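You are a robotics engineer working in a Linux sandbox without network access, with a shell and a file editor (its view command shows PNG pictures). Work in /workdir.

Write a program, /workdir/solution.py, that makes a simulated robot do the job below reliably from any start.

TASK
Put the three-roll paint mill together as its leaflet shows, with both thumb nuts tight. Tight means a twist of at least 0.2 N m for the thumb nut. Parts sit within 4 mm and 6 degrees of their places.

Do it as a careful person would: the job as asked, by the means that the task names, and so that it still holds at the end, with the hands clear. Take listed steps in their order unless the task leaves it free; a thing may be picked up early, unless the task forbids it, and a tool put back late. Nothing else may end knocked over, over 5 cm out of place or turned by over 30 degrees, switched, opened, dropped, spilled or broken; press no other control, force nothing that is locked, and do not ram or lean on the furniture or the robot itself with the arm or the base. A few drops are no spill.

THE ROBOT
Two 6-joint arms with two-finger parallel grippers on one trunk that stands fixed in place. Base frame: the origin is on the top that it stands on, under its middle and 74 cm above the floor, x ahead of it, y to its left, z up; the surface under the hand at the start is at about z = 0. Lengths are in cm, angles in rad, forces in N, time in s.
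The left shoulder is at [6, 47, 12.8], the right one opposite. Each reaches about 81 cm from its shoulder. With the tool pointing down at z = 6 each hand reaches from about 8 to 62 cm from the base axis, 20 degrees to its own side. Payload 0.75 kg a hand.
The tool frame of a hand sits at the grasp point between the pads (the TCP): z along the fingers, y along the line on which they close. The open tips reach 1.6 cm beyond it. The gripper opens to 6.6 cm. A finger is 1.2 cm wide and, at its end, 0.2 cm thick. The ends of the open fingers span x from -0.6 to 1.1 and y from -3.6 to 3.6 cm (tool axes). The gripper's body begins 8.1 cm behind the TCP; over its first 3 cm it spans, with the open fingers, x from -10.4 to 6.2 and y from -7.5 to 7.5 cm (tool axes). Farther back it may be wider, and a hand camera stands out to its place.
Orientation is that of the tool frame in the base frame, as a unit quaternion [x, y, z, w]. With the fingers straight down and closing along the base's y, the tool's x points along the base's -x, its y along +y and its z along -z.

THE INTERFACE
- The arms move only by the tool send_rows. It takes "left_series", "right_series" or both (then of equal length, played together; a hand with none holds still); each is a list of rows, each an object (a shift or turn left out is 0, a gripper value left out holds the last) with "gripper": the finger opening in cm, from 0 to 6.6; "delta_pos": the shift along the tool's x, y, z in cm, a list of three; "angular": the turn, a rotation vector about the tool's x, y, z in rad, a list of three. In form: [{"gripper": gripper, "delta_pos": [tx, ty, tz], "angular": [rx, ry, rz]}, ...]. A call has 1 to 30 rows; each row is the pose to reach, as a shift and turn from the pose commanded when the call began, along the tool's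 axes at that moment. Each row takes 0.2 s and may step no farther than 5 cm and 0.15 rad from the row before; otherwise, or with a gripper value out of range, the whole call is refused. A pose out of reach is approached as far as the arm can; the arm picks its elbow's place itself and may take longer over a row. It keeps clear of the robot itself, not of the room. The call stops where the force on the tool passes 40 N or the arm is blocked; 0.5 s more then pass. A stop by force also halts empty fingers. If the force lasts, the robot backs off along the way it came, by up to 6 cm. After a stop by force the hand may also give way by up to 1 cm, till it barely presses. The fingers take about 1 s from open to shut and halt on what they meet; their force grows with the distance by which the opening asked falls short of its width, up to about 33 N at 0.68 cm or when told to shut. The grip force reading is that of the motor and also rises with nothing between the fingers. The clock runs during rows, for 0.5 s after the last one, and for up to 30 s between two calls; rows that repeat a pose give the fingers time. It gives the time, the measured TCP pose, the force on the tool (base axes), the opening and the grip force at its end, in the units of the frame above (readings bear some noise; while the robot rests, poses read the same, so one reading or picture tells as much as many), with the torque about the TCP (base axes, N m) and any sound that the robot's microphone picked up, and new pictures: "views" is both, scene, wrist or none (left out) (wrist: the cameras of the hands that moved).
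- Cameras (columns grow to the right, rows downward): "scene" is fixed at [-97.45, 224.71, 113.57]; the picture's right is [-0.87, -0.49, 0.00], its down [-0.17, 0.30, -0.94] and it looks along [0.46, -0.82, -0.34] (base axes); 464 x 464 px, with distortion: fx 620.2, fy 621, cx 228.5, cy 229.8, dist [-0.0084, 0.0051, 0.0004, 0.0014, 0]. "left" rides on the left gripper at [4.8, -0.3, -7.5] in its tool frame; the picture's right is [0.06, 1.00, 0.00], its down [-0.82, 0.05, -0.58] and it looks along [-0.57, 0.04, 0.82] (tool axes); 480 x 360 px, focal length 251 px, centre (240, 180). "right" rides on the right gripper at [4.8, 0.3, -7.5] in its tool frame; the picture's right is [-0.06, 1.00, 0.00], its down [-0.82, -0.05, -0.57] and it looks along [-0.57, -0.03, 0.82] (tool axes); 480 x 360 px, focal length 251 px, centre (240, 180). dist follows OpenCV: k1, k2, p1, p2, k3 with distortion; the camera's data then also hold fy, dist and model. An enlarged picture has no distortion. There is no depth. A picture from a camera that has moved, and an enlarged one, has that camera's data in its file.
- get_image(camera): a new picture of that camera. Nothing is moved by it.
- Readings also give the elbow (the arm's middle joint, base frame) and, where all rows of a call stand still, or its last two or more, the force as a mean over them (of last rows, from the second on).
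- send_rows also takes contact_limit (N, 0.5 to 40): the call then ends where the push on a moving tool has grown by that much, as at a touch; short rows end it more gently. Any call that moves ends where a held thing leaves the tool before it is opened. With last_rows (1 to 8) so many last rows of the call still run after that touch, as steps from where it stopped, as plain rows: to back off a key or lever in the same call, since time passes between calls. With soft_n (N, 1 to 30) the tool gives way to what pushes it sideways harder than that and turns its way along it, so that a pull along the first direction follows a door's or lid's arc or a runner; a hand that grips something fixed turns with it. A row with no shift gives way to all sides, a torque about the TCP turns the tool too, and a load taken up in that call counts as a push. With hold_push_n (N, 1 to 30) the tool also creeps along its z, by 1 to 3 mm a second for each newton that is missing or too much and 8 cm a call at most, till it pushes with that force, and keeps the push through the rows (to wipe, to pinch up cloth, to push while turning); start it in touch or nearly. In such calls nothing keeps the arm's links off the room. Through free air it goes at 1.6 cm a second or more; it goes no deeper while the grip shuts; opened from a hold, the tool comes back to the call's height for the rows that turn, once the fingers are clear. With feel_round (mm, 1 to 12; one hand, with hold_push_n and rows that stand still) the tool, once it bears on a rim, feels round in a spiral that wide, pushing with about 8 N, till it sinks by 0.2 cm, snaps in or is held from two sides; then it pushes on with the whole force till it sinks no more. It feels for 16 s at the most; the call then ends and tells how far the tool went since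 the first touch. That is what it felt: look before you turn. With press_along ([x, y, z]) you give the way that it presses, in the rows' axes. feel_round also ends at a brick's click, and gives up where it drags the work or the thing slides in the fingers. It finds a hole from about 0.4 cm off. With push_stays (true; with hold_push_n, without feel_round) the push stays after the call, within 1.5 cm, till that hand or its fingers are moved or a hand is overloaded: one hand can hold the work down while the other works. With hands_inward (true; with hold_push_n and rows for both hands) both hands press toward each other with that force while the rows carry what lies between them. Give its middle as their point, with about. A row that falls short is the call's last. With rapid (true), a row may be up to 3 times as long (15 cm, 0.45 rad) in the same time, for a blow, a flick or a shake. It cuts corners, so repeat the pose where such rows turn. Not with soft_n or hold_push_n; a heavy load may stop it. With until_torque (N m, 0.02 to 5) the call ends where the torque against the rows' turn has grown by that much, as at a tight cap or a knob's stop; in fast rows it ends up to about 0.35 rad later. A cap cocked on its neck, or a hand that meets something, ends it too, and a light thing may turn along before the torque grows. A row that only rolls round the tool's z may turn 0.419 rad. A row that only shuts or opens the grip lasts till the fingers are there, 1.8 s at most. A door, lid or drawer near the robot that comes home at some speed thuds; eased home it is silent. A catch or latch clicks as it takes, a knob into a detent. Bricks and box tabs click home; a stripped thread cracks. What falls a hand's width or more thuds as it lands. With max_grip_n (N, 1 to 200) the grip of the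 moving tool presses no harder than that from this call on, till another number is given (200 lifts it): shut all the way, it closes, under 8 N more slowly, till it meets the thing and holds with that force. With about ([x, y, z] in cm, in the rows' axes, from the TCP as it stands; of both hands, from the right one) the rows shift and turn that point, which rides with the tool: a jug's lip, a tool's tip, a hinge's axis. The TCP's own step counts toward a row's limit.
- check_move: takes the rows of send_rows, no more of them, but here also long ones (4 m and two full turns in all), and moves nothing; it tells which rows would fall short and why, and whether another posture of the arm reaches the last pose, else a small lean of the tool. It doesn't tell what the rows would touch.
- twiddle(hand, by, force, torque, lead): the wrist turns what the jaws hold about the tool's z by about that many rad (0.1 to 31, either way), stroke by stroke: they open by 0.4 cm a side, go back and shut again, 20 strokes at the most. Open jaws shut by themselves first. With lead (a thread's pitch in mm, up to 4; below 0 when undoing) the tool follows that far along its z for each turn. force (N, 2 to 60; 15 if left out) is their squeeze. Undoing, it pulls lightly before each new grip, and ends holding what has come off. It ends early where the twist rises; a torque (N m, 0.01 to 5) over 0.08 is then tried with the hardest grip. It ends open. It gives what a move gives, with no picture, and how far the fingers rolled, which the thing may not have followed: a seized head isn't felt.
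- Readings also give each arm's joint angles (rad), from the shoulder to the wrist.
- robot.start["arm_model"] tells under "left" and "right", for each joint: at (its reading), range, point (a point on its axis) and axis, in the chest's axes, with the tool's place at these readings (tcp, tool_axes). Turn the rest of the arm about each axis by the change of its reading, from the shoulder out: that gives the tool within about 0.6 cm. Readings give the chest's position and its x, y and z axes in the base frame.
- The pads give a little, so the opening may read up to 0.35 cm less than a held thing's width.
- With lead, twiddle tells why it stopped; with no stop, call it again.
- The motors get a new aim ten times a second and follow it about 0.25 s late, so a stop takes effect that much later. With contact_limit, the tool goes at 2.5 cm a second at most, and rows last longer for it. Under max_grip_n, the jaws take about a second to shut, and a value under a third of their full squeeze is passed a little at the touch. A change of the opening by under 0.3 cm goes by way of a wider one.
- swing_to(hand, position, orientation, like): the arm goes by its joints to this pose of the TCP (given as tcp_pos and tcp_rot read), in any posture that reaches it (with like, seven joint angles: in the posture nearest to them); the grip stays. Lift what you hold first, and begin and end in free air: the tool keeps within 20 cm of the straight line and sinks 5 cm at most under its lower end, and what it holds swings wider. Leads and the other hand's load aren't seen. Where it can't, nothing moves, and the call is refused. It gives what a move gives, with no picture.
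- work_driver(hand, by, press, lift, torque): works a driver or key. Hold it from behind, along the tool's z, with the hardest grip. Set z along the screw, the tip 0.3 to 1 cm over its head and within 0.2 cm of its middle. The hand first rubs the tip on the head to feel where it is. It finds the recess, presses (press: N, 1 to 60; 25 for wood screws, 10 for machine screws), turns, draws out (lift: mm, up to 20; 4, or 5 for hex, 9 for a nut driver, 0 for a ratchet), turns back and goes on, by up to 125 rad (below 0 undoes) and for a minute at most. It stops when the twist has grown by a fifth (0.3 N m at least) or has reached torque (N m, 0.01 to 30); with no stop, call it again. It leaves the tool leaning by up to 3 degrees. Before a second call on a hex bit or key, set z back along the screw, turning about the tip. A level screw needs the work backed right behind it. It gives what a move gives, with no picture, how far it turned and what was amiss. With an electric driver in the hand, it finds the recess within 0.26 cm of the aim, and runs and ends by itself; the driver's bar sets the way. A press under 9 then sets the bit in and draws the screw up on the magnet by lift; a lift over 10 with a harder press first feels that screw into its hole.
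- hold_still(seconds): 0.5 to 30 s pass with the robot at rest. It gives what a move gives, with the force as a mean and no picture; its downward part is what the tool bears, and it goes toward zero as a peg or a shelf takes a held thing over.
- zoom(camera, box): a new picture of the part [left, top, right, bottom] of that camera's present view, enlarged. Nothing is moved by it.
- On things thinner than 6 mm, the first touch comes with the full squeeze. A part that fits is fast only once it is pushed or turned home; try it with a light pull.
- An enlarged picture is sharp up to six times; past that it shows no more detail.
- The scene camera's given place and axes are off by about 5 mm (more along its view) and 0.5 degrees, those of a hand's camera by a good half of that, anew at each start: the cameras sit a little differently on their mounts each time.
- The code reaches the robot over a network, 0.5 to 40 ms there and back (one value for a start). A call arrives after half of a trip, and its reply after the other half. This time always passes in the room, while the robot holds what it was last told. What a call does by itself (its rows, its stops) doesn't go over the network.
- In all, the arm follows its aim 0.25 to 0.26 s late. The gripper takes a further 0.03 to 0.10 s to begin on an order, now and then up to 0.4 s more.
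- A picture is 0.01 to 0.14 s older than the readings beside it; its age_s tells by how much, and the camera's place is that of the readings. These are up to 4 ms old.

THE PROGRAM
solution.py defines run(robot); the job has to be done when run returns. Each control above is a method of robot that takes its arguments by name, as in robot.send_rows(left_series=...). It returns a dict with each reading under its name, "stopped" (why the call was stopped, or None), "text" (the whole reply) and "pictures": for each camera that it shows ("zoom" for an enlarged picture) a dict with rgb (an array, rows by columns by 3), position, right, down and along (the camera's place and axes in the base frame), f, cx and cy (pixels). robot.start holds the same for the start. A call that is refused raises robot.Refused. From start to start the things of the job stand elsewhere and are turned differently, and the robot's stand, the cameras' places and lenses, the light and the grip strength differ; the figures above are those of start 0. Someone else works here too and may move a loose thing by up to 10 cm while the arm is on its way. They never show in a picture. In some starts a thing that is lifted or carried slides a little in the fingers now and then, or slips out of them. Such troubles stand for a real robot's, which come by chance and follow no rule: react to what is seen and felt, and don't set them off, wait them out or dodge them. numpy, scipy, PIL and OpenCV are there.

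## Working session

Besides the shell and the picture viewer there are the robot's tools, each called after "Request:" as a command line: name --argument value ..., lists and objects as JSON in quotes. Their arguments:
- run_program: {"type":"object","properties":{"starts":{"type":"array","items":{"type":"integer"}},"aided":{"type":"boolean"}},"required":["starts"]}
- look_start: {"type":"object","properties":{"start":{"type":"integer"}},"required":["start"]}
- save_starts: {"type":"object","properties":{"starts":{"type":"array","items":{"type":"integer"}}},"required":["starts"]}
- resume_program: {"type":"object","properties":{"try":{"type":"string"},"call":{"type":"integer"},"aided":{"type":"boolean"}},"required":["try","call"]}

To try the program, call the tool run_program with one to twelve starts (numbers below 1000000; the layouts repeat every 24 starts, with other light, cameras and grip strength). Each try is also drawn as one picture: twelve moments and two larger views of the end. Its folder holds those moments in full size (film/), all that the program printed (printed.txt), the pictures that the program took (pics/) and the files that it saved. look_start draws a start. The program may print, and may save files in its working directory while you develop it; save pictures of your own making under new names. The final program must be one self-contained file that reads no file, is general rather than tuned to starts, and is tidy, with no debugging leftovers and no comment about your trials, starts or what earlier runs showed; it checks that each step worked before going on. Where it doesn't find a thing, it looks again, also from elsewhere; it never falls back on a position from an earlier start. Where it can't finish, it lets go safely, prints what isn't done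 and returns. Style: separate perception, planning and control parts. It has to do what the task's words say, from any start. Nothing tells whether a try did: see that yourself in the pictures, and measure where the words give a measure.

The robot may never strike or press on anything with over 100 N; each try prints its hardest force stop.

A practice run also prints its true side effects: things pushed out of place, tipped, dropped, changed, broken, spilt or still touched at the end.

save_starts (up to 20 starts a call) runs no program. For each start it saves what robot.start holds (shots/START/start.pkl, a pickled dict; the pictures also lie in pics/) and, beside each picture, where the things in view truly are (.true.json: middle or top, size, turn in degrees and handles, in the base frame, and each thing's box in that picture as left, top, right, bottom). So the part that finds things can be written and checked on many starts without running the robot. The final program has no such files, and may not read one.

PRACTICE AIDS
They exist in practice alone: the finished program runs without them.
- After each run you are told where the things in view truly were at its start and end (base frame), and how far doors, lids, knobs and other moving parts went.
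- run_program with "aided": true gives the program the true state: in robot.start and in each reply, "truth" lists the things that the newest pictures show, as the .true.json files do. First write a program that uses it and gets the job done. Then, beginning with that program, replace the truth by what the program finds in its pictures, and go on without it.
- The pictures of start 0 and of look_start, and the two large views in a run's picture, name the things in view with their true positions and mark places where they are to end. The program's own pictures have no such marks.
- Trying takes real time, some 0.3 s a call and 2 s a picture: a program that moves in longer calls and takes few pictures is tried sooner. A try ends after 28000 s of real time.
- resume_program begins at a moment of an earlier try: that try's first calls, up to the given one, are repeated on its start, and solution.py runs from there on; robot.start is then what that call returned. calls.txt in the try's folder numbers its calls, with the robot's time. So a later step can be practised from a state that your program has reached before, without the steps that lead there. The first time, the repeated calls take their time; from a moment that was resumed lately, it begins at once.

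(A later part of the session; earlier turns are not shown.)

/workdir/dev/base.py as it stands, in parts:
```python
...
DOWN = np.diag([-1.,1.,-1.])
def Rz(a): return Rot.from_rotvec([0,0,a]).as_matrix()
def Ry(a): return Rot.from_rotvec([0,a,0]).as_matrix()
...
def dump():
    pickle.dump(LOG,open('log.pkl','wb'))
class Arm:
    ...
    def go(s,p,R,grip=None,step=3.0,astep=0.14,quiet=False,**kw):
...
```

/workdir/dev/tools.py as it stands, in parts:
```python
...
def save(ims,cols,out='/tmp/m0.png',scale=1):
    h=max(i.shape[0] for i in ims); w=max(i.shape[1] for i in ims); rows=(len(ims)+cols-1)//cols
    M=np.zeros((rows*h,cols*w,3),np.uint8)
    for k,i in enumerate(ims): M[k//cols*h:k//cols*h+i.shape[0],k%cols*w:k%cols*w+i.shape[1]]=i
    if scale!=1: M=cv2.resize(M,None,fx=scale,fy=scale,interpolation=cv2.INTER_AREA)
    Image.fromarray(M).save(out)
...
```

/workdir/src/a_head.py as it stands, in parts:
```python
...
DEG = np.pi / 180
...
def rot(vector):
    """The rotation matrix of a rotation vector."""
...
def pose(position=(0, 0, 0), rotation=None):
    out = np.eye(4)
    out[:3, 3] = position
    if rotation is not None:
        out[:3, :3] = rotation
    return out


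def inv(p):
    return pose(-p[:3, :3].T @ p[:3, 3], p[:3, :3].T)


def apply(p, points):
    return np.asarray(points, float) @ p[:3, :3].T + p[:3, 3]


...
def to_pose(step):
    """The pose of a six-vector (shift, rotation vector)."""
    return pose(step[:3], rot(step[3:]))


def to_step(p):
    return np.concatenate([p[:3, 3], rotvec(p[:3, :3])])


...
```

View /tmp/m0.png

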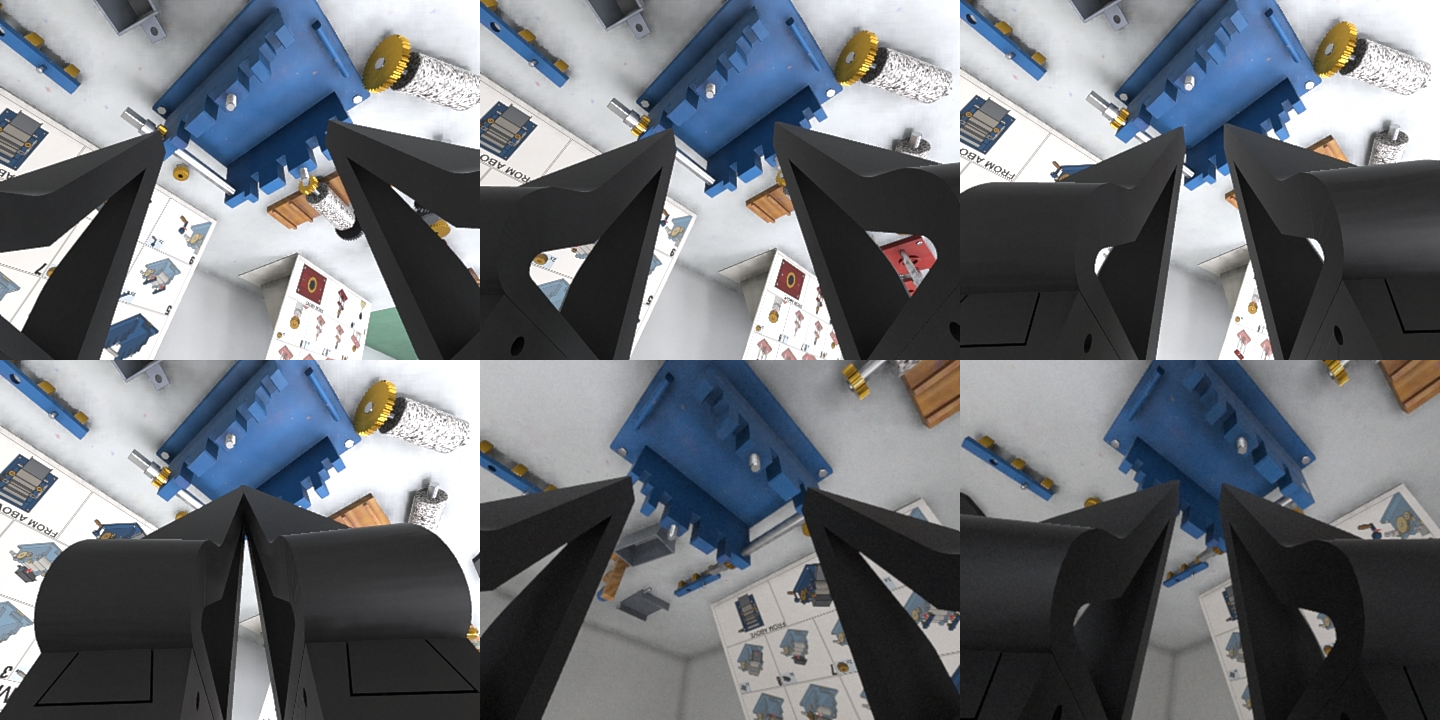

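```bash
cd /workdir && cat > dev/cal_kin1.py <<'EOF'
for f in ('src/a_head.py',): exec(open('/workdir/'+f).read())
import pickle,sys
from scipy.optimize import least_squares
D=pickle.load(open('dev/kin0.pkl','rb'))
np.set_printoptions(suppress=True,linewidth=200)
def fk(q,side,sh,full=False):
    s=np.array([side,1,1,side,1,side])*q
    R0=rot(Z*s[0]); R1=R0@rot(Y*s[1]); e=sh+R1@np.array([5.955,0,30.0]); R2=R1@rot(Y*s[2]); w=e+R2@(30.0*Z)
    R3=R2@rot(Z*s[3]); R4=R3@rot(Y*s[4]); R5=R4@rot(Z*s[5]); T=pose(w+R5@(19.97*Z),R5)
    if full: return T,[sh,sh,e,w,w,w],[side*Z,R0[:,1],R1[:,1],side*R2[:,2],R3[:,1],side*R4[:,2]]
    return T
def torques(q,side,sh):
    T,pts,ax=fk(q,side,sh,True)
    ms=[(0.8,sh+0.6*(pts[2]-sh),1),(0.7,(pts[2]+pts[3])/2,2),(0.9,apply(T,[HX,0,-11.5]),5)]
    return np.array([sum(m*np.cross(c-pts[j],-Z)@ax[j]*0.0981 for m,c,k in ms if k>=j) for j in range(6)])
HX=-0.5
for st in (0,8):
  for hand,side in (('right',1),('left',-1)):
    S=[v for (s,t),v in D.items() if s==st and t.startswith(hand)]
    m=S[0]['model']; sh=np.array(S[0]['chest'][0])+np.array(S[0]['chest'][1]).T@np.array(m['point'][1])
    Q=[np.delete(v['q'],2) for v in S]
    e=np.array([to_step(inv(fk(q,side,sh))@v['tcp']) for q,v in zip(Q,S)]); print(st,hand,'fk-vs-read',np.abs(e).max(0).round(3))
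    M=pose(); ms=np.mean([to_step(inv(inv(S[0]['tcp'])@S[0]['C'])@inv(v['tcp'])@v['C']) for v in S],0); M=inv(S[0]['tcp'])@S[0]['C']@to_pose(ms)
    TQ=[torques(q,side,sh) for q in Q]
    for name,sc,sb in (('offsets',1e-6,1e-6),('+compl',0.02,1e-6),('+backlash',0.02,0.01)):
        def res(x,show=False):
            r=[]
            for q,t,v in zip(Q,TQ,S):
                dq=x[:6]+x[6:12]*t+x[21:27]*np.tanh(t/0.03)
                C=fk(q+dq,side,sh)@M@to_pose(x[12:18]); W=pose([33+x[18],-4+x[19],0],rot(Z*x[20]))
                d=to_step(W@inv(v['place'])@inv(C)); d=to_step(inv(C)@W@inv(v['place']))
                r.append(np.r_[d[:3]/0.05,d[3:]/(0.15*DEG)])
            if show: return np.array(r)
            return np.r_[np.ravel(r),x[:6]/0.03,x[6:12]/sc,x[12:15]/0.3,x[15:18]/0.006,x[18:20]/2,x[20]/0.01,x[21:27]/sb]
        x=least_squares(res,np.zeros(27)).x; r=res(x,True)
        print(' ',name,'rms mm',(r[:,:3].std()*0.5).round(2),'deg',(r[:,3:].std()*0.15).round(2),'off',np.degrees(x[:6]).round(2),'c',np.degrees(x[6:12]).round(2),'b',np.degrees(x[21:27]).round(2),'cam',x[12:15].round(2),np.degrees(x[15:18]).round(2),'W',x[18:20].round(2),np.degrees(x[20]).round(2))
EOF
python3 dev/cal_kin1.py
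```

```text
0 right fk-vs-read [0.053 0.043 0.067 0.003 0.003 0.003]
  offsets rms mm 0.49 deg 0.11 off [ 0.67  0.76 -0.73 -2.    2.09  1.85] c [-0.  0. -0. -0.  0. -0.] b [ 0.  0. -0. -0. -0. -0.] cam [-0.18  0.14 -0.13] [0.17 0.12 0.2 ] W [-0.11 -0.  ] -0.08
  +compl rms mm 0.44 deg 0.11 off [ 0.65  0.42 -0.56 -2.    2.07  1.84] c [ 0.    0.04 -0.02  0.15  0.34 -0.  ] b [-0.  0. -0. -0. -0. -0.] cam [-0.18  0.13 -0.1 ] [0.17 0.13 0.2 ] W [-0.12 -0.05] -0.08
  +backlash rms mm 0.43 deg 0.1 off [ 0.66  0.33 -0.66 -2.    2.15  1.84] c [ 0.    0.04  0.03  0.14  0.52 -0.  ] b [ 0.    0.04 -0.07 -0.07 -0.19 -0.03] cam [-0.18  0.11 -0.11] [0.26 0.15 0.22] W [-0.13 -0.06] -0.08
0 left fk-vs-read [0.043 0.071 0.062 0.003 0.002 0.003]
  offsets rms mm 1.89 deg 0.44 off [-0.73 -0.46  0.67  2.29 -1.51  0.16] c [-0. -0.  0. -0.  0. -0.] b [ 0. -0.  0. -0.  0. -0.] cam [0.08 0.08 0.34] [0.54 0.13 0.07] W [0.82 0.12] -0.15
  +compl rms mm 1.6 deg 0.36 off [-0.59  1.65 -4.34  2.34 -1.36  0.31] c [-0.   -0.16  1.1  -0.82 -0.95 -0.01] b [ 0.  0. -0. -0.  0. -0.] cam [0.   0.31 0.18] [0.53 0.19 0.12] W [ 0.85 -0.31] -0.12
  +backlash rms mm 1.59 deg 0.36 off [-0.6   1.48 -3.93  2.37 -1.4   0.31] c [ 0.   -0.16  1.11 -0.67 -1.04 -0.01] b [ 0.    0.16 -0.44 -0.09  0.02 -0.12] cam [0.   0.3  0.17] [0.59 0.19 0.12] W [ 0.86 -0.3 ] -0.12
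8 right fk-vs-read [0.063 0.061 0.055 0.003 0.003 0.002]
  offsets rms mm 0.56 deg 0.14 off [ 0.59  0.61 -0.52 -2.02 -0.38 -2.3 ] c [-0.  0. -0.  0. -0. -0.] b [-0.  0. -0.  0.  0. -0.] cam [-0.03  0.16  0.37] [-0.04 -0.03 -0.13] W [ 0.65 -0.04] -0.02
  +compl rms mm 0.52 deg 0.14 off [ 0.58  0.56  0.65 -2.03 -0.38 -2.31] c [-0.   -0.01 -0.29  0.42  0.14 -0.  ] b [-0.  0.  0. -0.  0. -0.] cam [-0.04  0.16  0.39] [-0.08 -0.02 -0.12] W [ 0.64 -0.09] -0.02
  +backlash rms mm 0.49 deg 0.14 off [ 0.57  0.55  0.72 -2.01 -0.44 -2.32] c [ 0.   -0.01 -0.33  0.57 -0.11  0.  ] b [-0.    0.06  0.08 -0.03  0.15  0.  ] cam [-0.04  0.16  0.39] [-0.11 -0.03 -0.13] W [ 0.65 -0.08] -0.02
8 left fk-vs-read [0.05  0.048 0.071 0.002 0.002 0.003]
  offsets rms mm 0.68 deg 0.17 off [ 0.7   0.46 -0.73 -2.43 -0.62 -0.24] c [-0. -0. -0.  0.  0. -0.] b [-0.  0. -0. -0.  0. -0.] cam [ 0.3  -0.02  0.  ] [ 0.55 -0.18 -0.16] W [0.8  0.11] 0.01
  +compl rms mm 0.68 deg 0.15 off [ 0.69  0.45 -0.31 -2.45 -0.62 -0.25] c [ 0.   -0.01 -0.11  0.75  1.07 -0.01] b [-0.  0. -0. -0.  0. -0.] cam [ 0.3  -0.03  0.06] [ 0.4  -0.21 -0.17] W [0.8  0.14] 0.01
  +backlash rms mm 0.67 deg 0.15 off [ 0.68  0.4  -0.28 -2.43 -0.8  -0.26] c [-0.   -0.01 -0.11  0.91  0.97 -0.01] b [-0.    0.04 -0.03 -0.08  0.17 -0.08] cam [ 0.3  -0.04  0.05] [ 0.45 -0.21 -0.17] W [0.8  0.15] 0.01
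```

```bash
cd /workdir
cat > dev/e1.py <<'EOF'
def fk(q,side=1):
    s=np.array([side,1,1,side,1,side])*q
    R1=Rz(s[0])@Ry(s[1]); e=np.array([6,-47*side,12.8])+R1@np.array([5.955,0,30.0]); R2=R1@Ry(s[2]); w=e+R2@np.array([0,0,30.])
    R5=R2@Rz(s[3])@Ry(s[4])@Rz(s[5]); return w+R5@np.array([0,0,19.97]),R5
def run(robot):
    L=Arm(robot,'left'); R=Arm(robot,'right'); out=[]
    L.go([30,35,26],DOWN,quiet=True)
    R.go([33,-6,18],Rz(1.57)@DOWN,quiet=True)
    q=lambda r:np.delete(np.array(r['right_joint angles']),2)
    qc=q(R.last)
    def step(dq,n=1,tag='',**kw):
        nonlocal qc
        p0,R0=fk(qc); rows=[]
        for i in range(1,n+1):
            p1,R1=fk(qc+dq*i/n); rows.append({'delta_pos':list(R0.T@(p1-p0)),'angular':list(Rot.from_matrix(R0.T@R1).as_rotvec())})
        r=robot.send_rows(right_series=rows,**kw); qc=qc+dq
        out.append((tag,r['time'],qc.copy(),q(r),r['right_tcp_pos'],r['right_tcp_rot'],r['right_wrist_force'],r['right_wrist_torque'],r['stopped']))
    for sg,n in ((1,12),(-1,24),(1,24)):
        for i in range(n): step(np.ones(6)*0.003*sg,tag='st')
    for i in range(3):
        step(np.zeros(6),n=10,tag='hold')
    for n in (1,3,10):
        for sg in (-1,1): step(np.ones(6)*0.05*sg,n=n,tag=f'big{n}')
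    for a in (0.03,0.02,0.015):
        for sg in (-1,1): step(np.ones(6)*a*sg,n=2,tag=f'rev{a}')
    pickle.dump(out,open('log.pkl','wb'))
EOF
cat dev/base.py dev/e1.py > solution.py
```

```text
(no output)
```

Request:
run_program --starts '[3,8]' --aided true

```text
start 3: the program crashed; ended at 56 s after 66 calls; force stops 0; side effects: none; picture: runs/008_start3/film.png
truly, at the start (base frame, cm): two-gear roll middle [34.9, 17.5, 3.4], turned -90.0 degrees; brass-gear roll middle [19.6, 8.4, 2.3], turned 63.0 degrees; black-gear roll middle [32.9, -5.2, 3.2], turned 166.0 degrees; bearing comb middle [35.6, -20.7, 1.9], turned 9.0 degrees; bearing comb middle [15.9, -27.7, 1.9], turned 70.0 degrees; steel hopper middle [49.0, -26.3, 2.0], turned 120.0 degrees; steel apron chute middle [48.2, -45.5, 0.9], turned -119.0 degrees; roll mill crank middle [33.4, -34.0, 5.1], turned 90.0 degrees; thumb nut middle [17.6, -7.4, 0.8], turned 0.0 degrees; thumb nut middle [21.9, -40.8, 0.8], turned 137.0 degrees; steel barrel middle [33.4, 40.5, 3.1], turned -90.0 degrees; leaflet middle [59.8, 53.0, 13.3], turned -90.0 degrees; piston middle [32.4, 32.5, 4.1], turned -90.0 degrees; brass screw cap middle [24.4, 41.0, 0.8], turned 90.0 degrees; tube socket middle [40.9, 72.0, 2.1], turned -90.0 degrees; brass nozzle middle [23.9, 69.2, 2.9], turned -90.0 degrees
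truly, at the end (base frame, cm): two-gear roll middle [34.9, 17.5, 3.4], turned -90.0 degrees; brass-gear roll middle [19.6, 8.4, 2.3], turned 63.0 degrees; black-gear roll middle [32.9, -5.2, 3.2], turned 166.0 degrees; bearing comb middle [35.6, -20.7, 1.9], turned 9.0 degrees; bearing comb middle [15.9, -27.7, 1.9], turned 70.0 degrees; steel hopper middle [49.0, -26.3, 2.0], turned 120.0 degrees; steel apron chute middle [48.2, -45.5, 0.9], turned -119.0 degrees; roll mill crank middle [33.4, -34.0, 5.1], turned 90.0 degrees; thumb nut middle [17.6, -7.4, 0.8], turned 0.0 degrees; thumb nut middle [21.9, -40.8, 0.8], turned 137.0 degrees; steel barrel middle [33.4, 40.5, 3.1], turned -90.0 degrees; piston middle [32.4, 32.5, 4.1], turned -90.0 degrees; palm knob middle [23.9, 34.0, 1.2], turned 90.0 degrees; brass screw cap middle [24.4, 41.0, 0.8], turned 90.0 degrees; leaflet middle [63.0, 4.5, 13.3], turned -89.0 degrees; leaflet middle [59.8, 53.0, 13.3], turned -90.0 degrees
Traceback (most recent call last):
  File "solution.py", line 78, in run
    for sg in (-1,1): step(np.ones(6)*0.05*sg,n=n,tag=f'big{n}')
                      ~~~~^^^^^^^^^^^^^^^^^^^^^^^^^^^^^^^^^^^^^^
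  File "solution.py", line 71, in step
    r=robot.send_rows(right_series=rows,**kw); qc=qc+dq
Refused: row 1 steps farther than a row can; nothing moved

start 8: the program crashed; ended at 56 s after 66 calls; force stops 0; side effects: none; picture: runs/008_start8/film.png
truly, at the start (base frame, cm): two-gear roll middle [34.9, 17.5, 3.4], turned -90.0 degrees; brass-gear roll middle [23.4, 11.1, 2.3], turned 122.0 degrees; black-gear roll middle [46.2, 23.1, 2.0], turned -4.0 degrees; bearing comb middle [29.1, -24.7, 1.9], turned -166.0 degrees; bearing comb middle [19.1, -26.7, 1.9], turned 144.0 degrees; steel hopper middle [47.3, -13.4, 2.0], turned 89.0 degrees; steel apron chute middle [42.6, -32.6, 0.9], turned -69.0 degrees; roll mill crank middle [33.4, -34.0, 5.1], turned 90.0 degrees; thumb nut middle [43.6, -46.7, 0.8], turned 133.0 degrees; thumb nut middle [35.7, -17.0, 0.8], turned -3.0 degrees; steel barrel middle [33.4, 40.5, 3.1], turned -90.0 degrees; leaflet middle [59.8, 53.0, 13.3], turned -90.0 degrees; piston middle [32.4, 32.5, 4.1], turned -90.0 degrees; brass screw cap middle [24.4, 41.0, 0.8], turned 90.0 degrees; palm knob middle [23.9, 34.0, 1.2], turned 90.0 degrees; tube socket middle [40.9, 72.0, 2.1], turned -90.0 degrees
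truly, at the end (base frame, cm): two-gear roll middle [34.9, 17.5, 3.4], turned -90.0 degrees; brass-gear roll middle [23.4, 11.1, 2.3], turned 122.0 degrees; black-gear roll middle [46.2, 23.1, 2.0], turned -4.0 degrees; bearing comb middle [29.1, -24.7, 1.9], turned -166.0 degrees; bearing comb middle [19.1, -26.7, 1.9], turned 144.0 degrees; steel hopper middle [47.3, -13.4, 2.0], turned 89.0 degrees; steel apron chute middle [42.6, -32.6, 0.9], turned -69.0 degrees; roll mill crank middle [33.4, -34.0, 5.1], turned 90.0 degrees; thumb nut middle [43.6, -46.7, 0.8], turned 133.0 degrees; steel barrel middle [33.4, 40.5, 3.1], turned -90.0 degrees; piston middle [32.4, 32.5, 4.1], turned -90.0 degrees; palm knob middle [23.9, 34.0, 1.2], turned 90.0 degrees; brass screw cap middle [24.4, 41.0, 0.8], turned 90.0 degrees; leaflet middle [65.0, -7.2, 13.3], turned -90.0 degrees; leaflet middle [59.8, 53.0, 13.3], turned -90.0 degrees; brass nozzle middle [23.9, 69.2, 2.9], turned -90.0 degrees
Traceback (most recent call last):
  File "solution.py", line 78, in run
    for sg in (-1,1): step(np.ones(6)*0.05*sg,n=n,tag=f'big{n}')
                      ~~~~^^^^^^^^^^^^^^^^^^^^^^^^^^^^^^^^^^^^^^
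  File "solution.py", line 71, in step
    r=robot.send_rows(right_series=rows,**kw); qc=qc+dq
Refused: row 1 steps farther than a row can; nothing moved
```

```bash
cd /workdir && sed -i 's/for n in (1,3,10):/for n in (2,4,10):/' dev/e1.py && cat dev/base.py dev/e1.py > solution.py
```

```text
(no output)
```

Request:
run_program --starts '[8]' --aided true

```text
start 8: the program ran to its end; ended at 71 s after 77 calls; force stops 0; side effects: none; picture: runs/009_start8/film.png
truly, at the start (base frame, cm): two-gear roll middle [34.9, 17.5, 3.4], turned -90.0 degrees; brass-gear roll middle [23.4, 11.1, 2.3], turned 122.0 degrees; black-gear roll middle [46.2, 23.1, 2.0], turned -4.0 degrees; bearing comb middle [29.1, -24.7, 1.9], turned -166.0 degrees; bearing comb middle [19.1, -26.7, 1.9], turned 144.0 degrees; steel hopper middle [47.3, -13.4, 2.0], turned 89.0 degrees; steel apron chute middle [42.6, -32.6, 0.9], turned -69.0 degrees; roll mill crank middle [33.4, -34.0, 5.1], turned 90.0 degrees; thumb nut middle [43.6, -46.7, 0.8], turned 133.0 degrees; thumb nut middle [35.7, -17.0, 0.8], turned -3.0 degrees; steel barrel middle [33.4, 40.5, 3.1], turned -90.0 degrees; leaflet middle [59.8, 53.0, 13.3], turned -90.0 degrees; piston middle [32.4, 32.5, 4.1], turned -90.0 degrees; brass screw cap middle [24.4, 41.0, 0.8], turned 90.0 degrees; palm knob middle [23.9, 34.0, 1.2], turned 90.0 degrees; tube socket middle [40.9, 72.0, 2.1], turned -90.0 degrees
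truly, at the end (base frame, cm): two-gear roll middle [34.9, 17.5, 3.4], turned -90.0 degrees; brass-gear roll middle [23.4, 11.1, 2.3], turned 122.0 degrees; black-gear roll middle [46.2, 23.1, 2.0], turned -4.0 degrees; bearing comb middle [29.1, -24.7, 1.9], turned -166.0 degrees; bearing comb middle [19.1, -26.7, 1.9], turned 144.0 degrees; steel hopper middle [47.3, -13.4, 2.0], turned 89.0 degrees; steel apron chute middle [42.6, -32.6, 0.9], turned -69.0 degrees; roll mill crank middle [33.4, -34.0, 5.1], turned 90.0 degrees; thumb nut middle [43.6, -46.7, 0.8], turned 133.0 degrees; steel barrel middle [33.4, 40.5, 3.1], turned -90.0 degrees; piston middle [32.4, 32.5, 4.1], turned -90.0 degrees; palm knob middle [23.9, 34.0, 1.2], turned 90.0 degrees; brass screw cap middle [24.4, 41.0, 0.8], turned 90.0 degrees; leaflet middle [65.0, -7.2, 13.3], turned -90.0 degrees; leaflet middle [59.8, 53.0, 13.3], turned -90.0 degrees; brass nozzle middle [23.9, 69.2, 2.9], turned -90.0 degrees
```

```bash
cd /workdir && python3 -c "
import pickle,numpy as np,glob
np.set_printoptions(suppress=True,linewidth=200)
o=pickle.load(open(sorted(glob.glob('runs/*_start8/log.pkl'))[-1],'rb'))
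for i,(tag,t,qc,q,p,r,f,tq,s) in enumerate(o):
    if tag=='st' and not(i in(0,2,4,7,11,12,13,14,15,16,18,20,24,35,36,37,38,39,40,42,46,59)): continue
    print(i,tag,t,np.round((qc-q)*1000).astype(int),np.round((q-o[0][3])*1000).astype(int),f,s or '')
"
```

```text
0 st 5.5 [ 3  1  5  1  5 10] [0 0 0 0 0 0] [-2.5, -4.0, -0.7] 
2 st 7.0 [ 0  7 -2  4 11 10] [ 9  0 13  3  0  6] [-0.4, -0.9, 1.3] 
4 st 8.8 [  1  11 -10   5  17  11] [14  2 27  8  0 11] [-0.7, -2.3, 1.0] 
7 st 10.9 [  3  10 -11   3  14  10] [21 12 37 19 12 21] [-2.4, -4.1, -0.6] 
11 st 13.8 [  1  11 -10   5  20  11] [35 23 48 29 18 32] [1.8, 1.6, 2.1] 
12 st 14.5 [ -2   7 -13   0  12   8] [35 24 48 31 23 32] [-1.1, -2.5, 0.6] 
13 st 15.2 [ -5   4 -14   4   9   5] [35 24 46 24 23 32] [-3.2, -4.9, -2.0] 
14 st 15.9 [ -8   1 -13   5   8   2] [35 24 42 20 21 32] [-3.6, -4.6, -2.2] 
15 st 16.7 [-11  -2 -15   2  14  -1] [35 24 41 20 12 32] [1.4, 2.2, 0.1] 
16 st 17.4 [-12  -5 -18   4  11   0] [33 24 41 15 12 28] [-2.8, -2.9, -1.9] 
18 st 18.8 [ -9 -11 -17  -2   6   4] [24 24 34 15 11 18] [-0.6, 0.3, -1.9] 
20 st 20.2 [-10 -10 -21   2  11   5] [19 17 32  5  0 11] [1.5, 1.9, -1.8] 
24 st 23.2 [ -8 -10 -17  -1  13   5] [  5   5  16  -4 -14  -1] [3.1, 5.7, -0.3] 
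35 st 31.2 [-11 -15 -12  -1   8   4] [-25 -23 -22 -37 -42 -33] [1.9, 3.9, -1.2] 
36 st 31.9 [ -8 -10  -9   2   7   7] [-25 -25 -22 -37 -38 -33] [2.6, 3.4, -0.6] 
37 st 32.6 [-5 -7 -6  0 10 10] [-25 -25 -22 -32 -38 -33] [2.5, 3.7, 0.2] 
38 st 33.4 [-2 -4 -3  1 10 13] [-25 -25 -22 -30 -35 -33] [2.8, 3.0, -0.3] 
39 st 34.1 [ 1 -1 -5 -1  6 16] [-25 -25 -17 -25 -28 -33] [-1.1, -2.3, -0.6] 
40 st 34.8 [ 0  2 -6  2  9 14] [-21 -25 -13 -25 -28 -28] [-0.6, -2.7, -2.2] 
42 st 36.2 [ 3  8 -7  3 15 13] [-18 -25  -6 -20 -28 -21] [3.1, 3.8, 2.3] 
46 st 39.1 [ 2 11 -7  1  8 12] [ -5 -16   6  -6  -9  -8] [-1.4, -3.6, -0.3] 
59 st 48.6 [ 1  6 -1  5  8 11] [35 28 39 29 30 32] [-0.6, -2.4, 0.7] 
60 hold 51.1 [ 1  6 -1  5  5 11] [35 28 39 29 33 32] [-1.0, -3.2, -0.3] 
61 hold 53.6 [-1  6 -1  3  5 11] [37 28 39 31 33 32] [-1.3, -2.4, 0.2] 
62 hold 56.1 [-1  6 -1  3  5 11] [37 28 39 31 33 32] [-0.7, -1.7, 0.0] 
63 big2 57.1 [-10 -19 -12   2   2   0] [ -4   3   0 -18 -14  -7] [0.6, 2.0, -2.8] 
64 big2 58.1 [-1 13  1  5 10 15] [37 21 37 29 28 28] [1.3, 0.2, 2.3] 
65 big4 59.4 [-10 -18  -9   0   2   7] [ -4   2  -3 -16 -14 -14] [-0.2, -1.5, -4.3] 
66 big4 60.7 [ 1  8 11  7  5 13] [35 26 27 27 33 30] [1.9, 1.2, 2.4] 
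67 big10 63.2 [-10 -16 -14  -2   5   5] [ -4   0   2 -14 -17 -12] [0.8, 0.9, -3.1] 
68 big10 65.7 [-1 11  4  7  6 11] [37 23 34 27 32 32] [1.9, 0.9, 2.6] 
69 rev0.03 66.9 [-11 -17  -6   1   1   2] [17 21 14  3  7 11] [0.5, 1.8, -3.7] 
70 rev0.03 67.8 [-6 13 -1  8 12  8] [42 21 39 26 26 35] [0.6, 1.4, 3.0] 
71 rev0.02 68.7 [-12  -7  -5   2  -1   2] [28 21 23 12 19 21] [-3.2, -5.1, -2.8] 
72 rev0.02 69.6 [-2 10  6  5  6 13] [38 24 32 29 32 30] [1.2, 1.5, 2.8] 
73 rev0.015 70.5 [-9 -9 -9 -3 -2  7] [30 28 32 22 25 21] [-2.3, -1.6, -3.9] 
74 rev0.015 71.5 [ 3  6  4  3  5 18] [33 28 34 31 33 25] [1.2, 0.5, 2.6] 
```

```bash
cd /workdir && cat > /tmp/a.py <<'EOF'
exec(open('/workdir/src/a_head.py').read())
import pickle,glob
from scipy.optimize import least_squares
np.set_printoptions(suppress=True,linewidth=200)
o=pickle.load(open(sorted(glob.glob('runs/*_start8/log.pkl'))[-1],'rb'))
def fk(q,side=1,sh=np.array([6,-47,12.8])):
    s=q; R0=rot(Z*s[0]); R1=R0@rot(Y*s[1]); e=sh+R1@np.array([5.955,0,30.0]); R2=R1@rot(Y*s[2]); w=e+R2@(30.0*Z)
    R5=R2@rot(Z*s[3])@rot(Y*s[4])@rot(Z*s[5]); return pose(w+R5@(19.97*Z),R5)
QC=np.array([x[2] for x in o]); Q=np.array([x[3] for x in o]); QT=[]
for x in o:
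    T=pose(x[4],Rotation.from_quat(x[5]).as_matrix())
    QT.append(least_squares(lambda q:to_step(inv(fk(q))@T)*[1,1,1,30,30,30],x[3]).x)
QT=np.array(QT)
im=np.full((900,1500,3),255,np.uint8)
for j in range(6):
    ox,oy=(j%2)*750+10,(j//2)*300+150
    for A,c in ((QC,(0,0,0)),(Q,(255,0,0)),(QT,(0,0,255))):
        pts=np.array([[ox+i*9.5,oy-(A[i,j]-QC[0,j])*3200] for i in range(len(A))]).astype(np.int32)
        cv2.polylines(im,[pts],False,c,1,cv2.LINE_AA)
        for p in pts: cv2.circle(im,tuple(int(v) for v in p),2,c,-1)
from PIL import Image; Image.fromarray(im).save('/tmp/m0.png')
print(np.unique(np.round(Q[:,0]*1000).astype(int)))
EOF
python3 /tmp/a.py
```

```text
[ 963  967  969  970  974  976  977  979  981  983  984  986  988  990  991  993  997  998 1000 1002 1004 1005 1007 1009 1011 1012 1014 1016 1018 1019 1021 1023 1025 1026 1030]
```

View /tmp/m0.png

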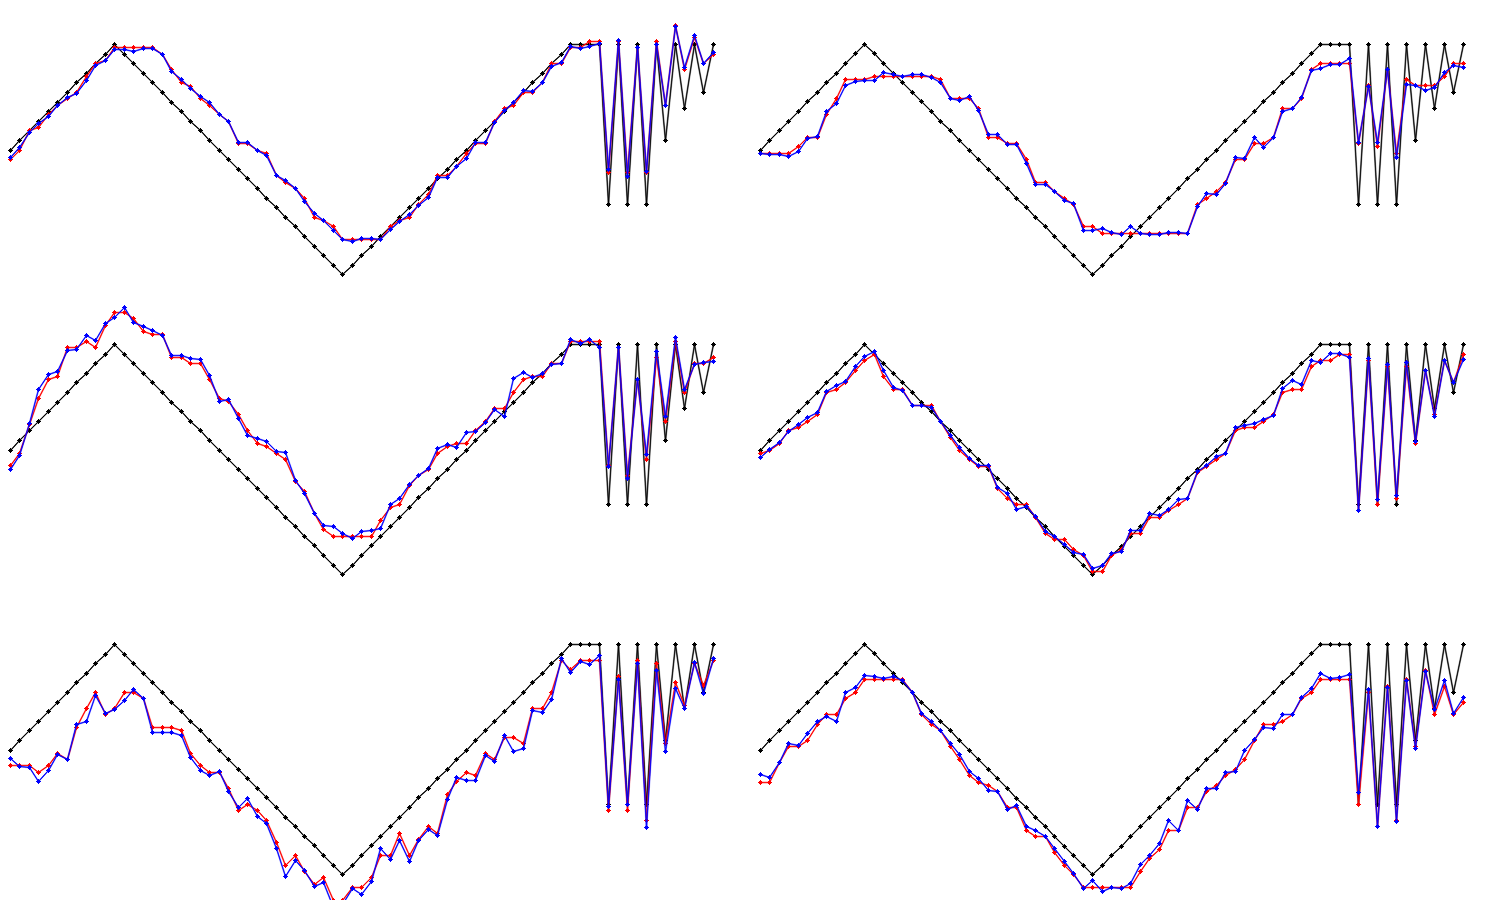

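```bash
cd /workdir
sed -e 's/    Q=\[np.delete(v\[.q.\],2) for v in S\]/    Q=[np.delete(v["q"],2) for v in S]; Q=[least_squares(lambda q:to_step(inv(fk(q,side,sh))@v["tcp"])*[1,1,1,30,30,30],q).x for q,v in zip(Q,S)]/' -e 's/x=least_squares(res,np.zeros(27)).x; r=res(x,True)/x=least_squares(res,np.zeros(27),loss="soft_l1",f_scale=2).x; r=res(x,True); print("   per-shot mm",np.linalg.norm(r[:,:3],axis=1).round(0).astype(int)\/2)/' -e "s/,('+backlash',0.02,0.01)//" dev/cal_kin1.py > /tmp/a.py && python3 /tmp/a.py | cut -c1-230 | grep -v fk-vs
cat > /tmp/b.py <<'EOF'
import pickle,numpy as np,cv2
from PIL import Image
ims=[]
for s in (3,4,6,8):
    d=pickle.load(open(f'/workdir/shots/{s}/start.pkl','rb')); p=d['pictures']['scene']
    im=cv2.resize(p['rgb'],None,fx=1.5,fy=1.5,interpolation=cv2.INTER_CUBIC)
    def pr(P):
        q=np.array(P,float)-p['position']; z=q@p['along']; return (int(1.5*(p['cx']+p['f']*(q@p['right'])/z)),int(1.5*(p['cy']+p['fy']*(q@p['down'])/z)))
    def ln(a,b,c): cv2.line(im,pr(a),pr(b),c,1,cv2.LINE_AA)
    dy=-5 if s==4 else 0
    ln((0,0,0),(0,0,8),(255,0,0)); ln((0,0,8),(-15,0,60),(255,0,0))
    ln((10,-65+dy,0),(77,-65+dy,0),(0,255,0)); ln((77,-65+dy,0),(77,20,0),(0,255,0)); ln((77,-65+dy,0),(77,-65+dy,40),(0,255,0))
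    ims.append(im)
Image.fromarray(np.vstack([np.hstack(ims[:2]),np.hstack(ims[2:])])).save('/tmp/m0.png')
EOF
python3 /tmp/b.py
```

```text
   per-shot mm [0.5 0.  0.5 1.  1.5 0.5 0.5 0.5 0.5 1.  0.  0.5 0.5 0. ]
  offsets rms mm 0.41 deg 0.1 off [ 0.6   0.75 -0.71 -1.97  2.09  1.74] c [-0.  0. -0.  0. -0. -0.] b [-0.  0. -0.  0. -0. -0.] cam [-0.2   0.15 -0.15] [0.21 0.12 0.19] W [-0.06 -0.03] -0.07
   per-shot mm [0.5 0.  1.  1.  1.5 0.5 0.5 0.5 0.5 1.  0.  0.5 0.5 0. ]
  +compl rms mm 0.37 deg 0.09 off [ 0.58  0.47 -0.22 -1.98  2.11  1.72] c [-0.    0.03 -0.11  0.4   0.22 -0.01] b [ 0.  0. -0. -0. -0. -0.] cam [-0.2   0.13 -0.11] [0.19 0.13 0.2 ] W [-0.07 -0.08] -0.06
   per-shot mm [ 0.5  1.   0.5 10.5  0.5  0.5  7.   1.5  1.   0.5  0.5  0.5  0.5  0.5]
  offsets rms mm 2.02 deg 0.46 off [-0.57  0.26  0.05  2.33 -1.15  0.25] c [-0. -0.  0. -0.  0.  0.] b [ 0.  0.  0. -0. -0.  0.] cam [-0.02  0.22  0.27] [0.32 0.17 0.11] W [ 0.75 -0.17] -0.11
   per-shot mm [0.5 1.  1.  9.  2.  0.5 5.5 1.5 1.  1.5 0.  0.  0.5 0.5]
  +compl rms mm 1.74 deg 0.4 off [-0.53  1.06 -2.36  2.39 -1.16  0.3 ] c [ 0.   -0.07  0.57 -0.3  -0.27 -0.  ] b [-0.  0. -0.  0. -0. -0.] cam [-0.06  0.29  0.21] [0.32 0.22 0.15] W [ 0.74 -0.31] -0.1
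   per-shot mm [0.5 0.  2.  1.5 1.  0.  0.5 0.5 0.  0.5 1.  1.5 0.5 0.5]
  offsets rms mm 0.53 deg 0.13 off [ 0.56  0.56 -0.42 -2.   -0.44 -2.39] c [ 0.  0. -0.  0. -0. -0.] b [ 0.  0. -0. -0.  0. -0.] cam [-0.05  0.17  0.36] [ 0.04 -0.04 -0.12] W [ 0.68 -0.09] -0.02
   per-shot mm [0.5 0.  1.5 1.5 1.  0.  0.5 0.5 0.  0.5 1.  1.5 0.5 0.5]
  +compl rms mm 0.53 deg 0.13 off [ 0.55  0.52  0.11 -2.01 -0.43 -2.4 ] c [ 0.   -0.   -0.13  0.35  0.24 -0.  ] b [-0.  0.  0. -0.  0. -0.] cam [-0.05  0.17  0.37] [-0.01 -0.03 -0.11] W [ 0.67 -0.11] -0.02
   per-shot mm [1.5 1.5 1.5 0.5 0.5 1.  0.5 0.5 1.  1.  1.  1.  0.5 0. ]
  offsets rms mm 0.55 deg 0.17 off [ 0.75  0.43 -0.73 -2.42 -0.62 -0.22] c [ 0. -0.  0.  0.  0. -0.] b [-0.  0. -0. -0.  0. -0.] cam [ 0.28 -0.05 -0.  ] [ 0.61 -0.14 -0.12] W [0.74 0.11] 0.02
   per-shot mm [1.5 1.  1.5 0.5 0.5 1.  0.5 0.5 1.  1.  1.  1.  0.5 0. ]
  +compl rms mm 0.56 deg 0.14 off [ 0.75  0.43 -0.41 -2.45 -0.61 -0.23] c [-0.   -0.01 -0.09  0.81  1.07 -0.  ] b [ 0.  0. -0. -0.  0. -0.] cam [ 0.28 -0.05  0.05] [ 0.45 -0.17 -0.14] W [0.74 0.13] 0.02
```

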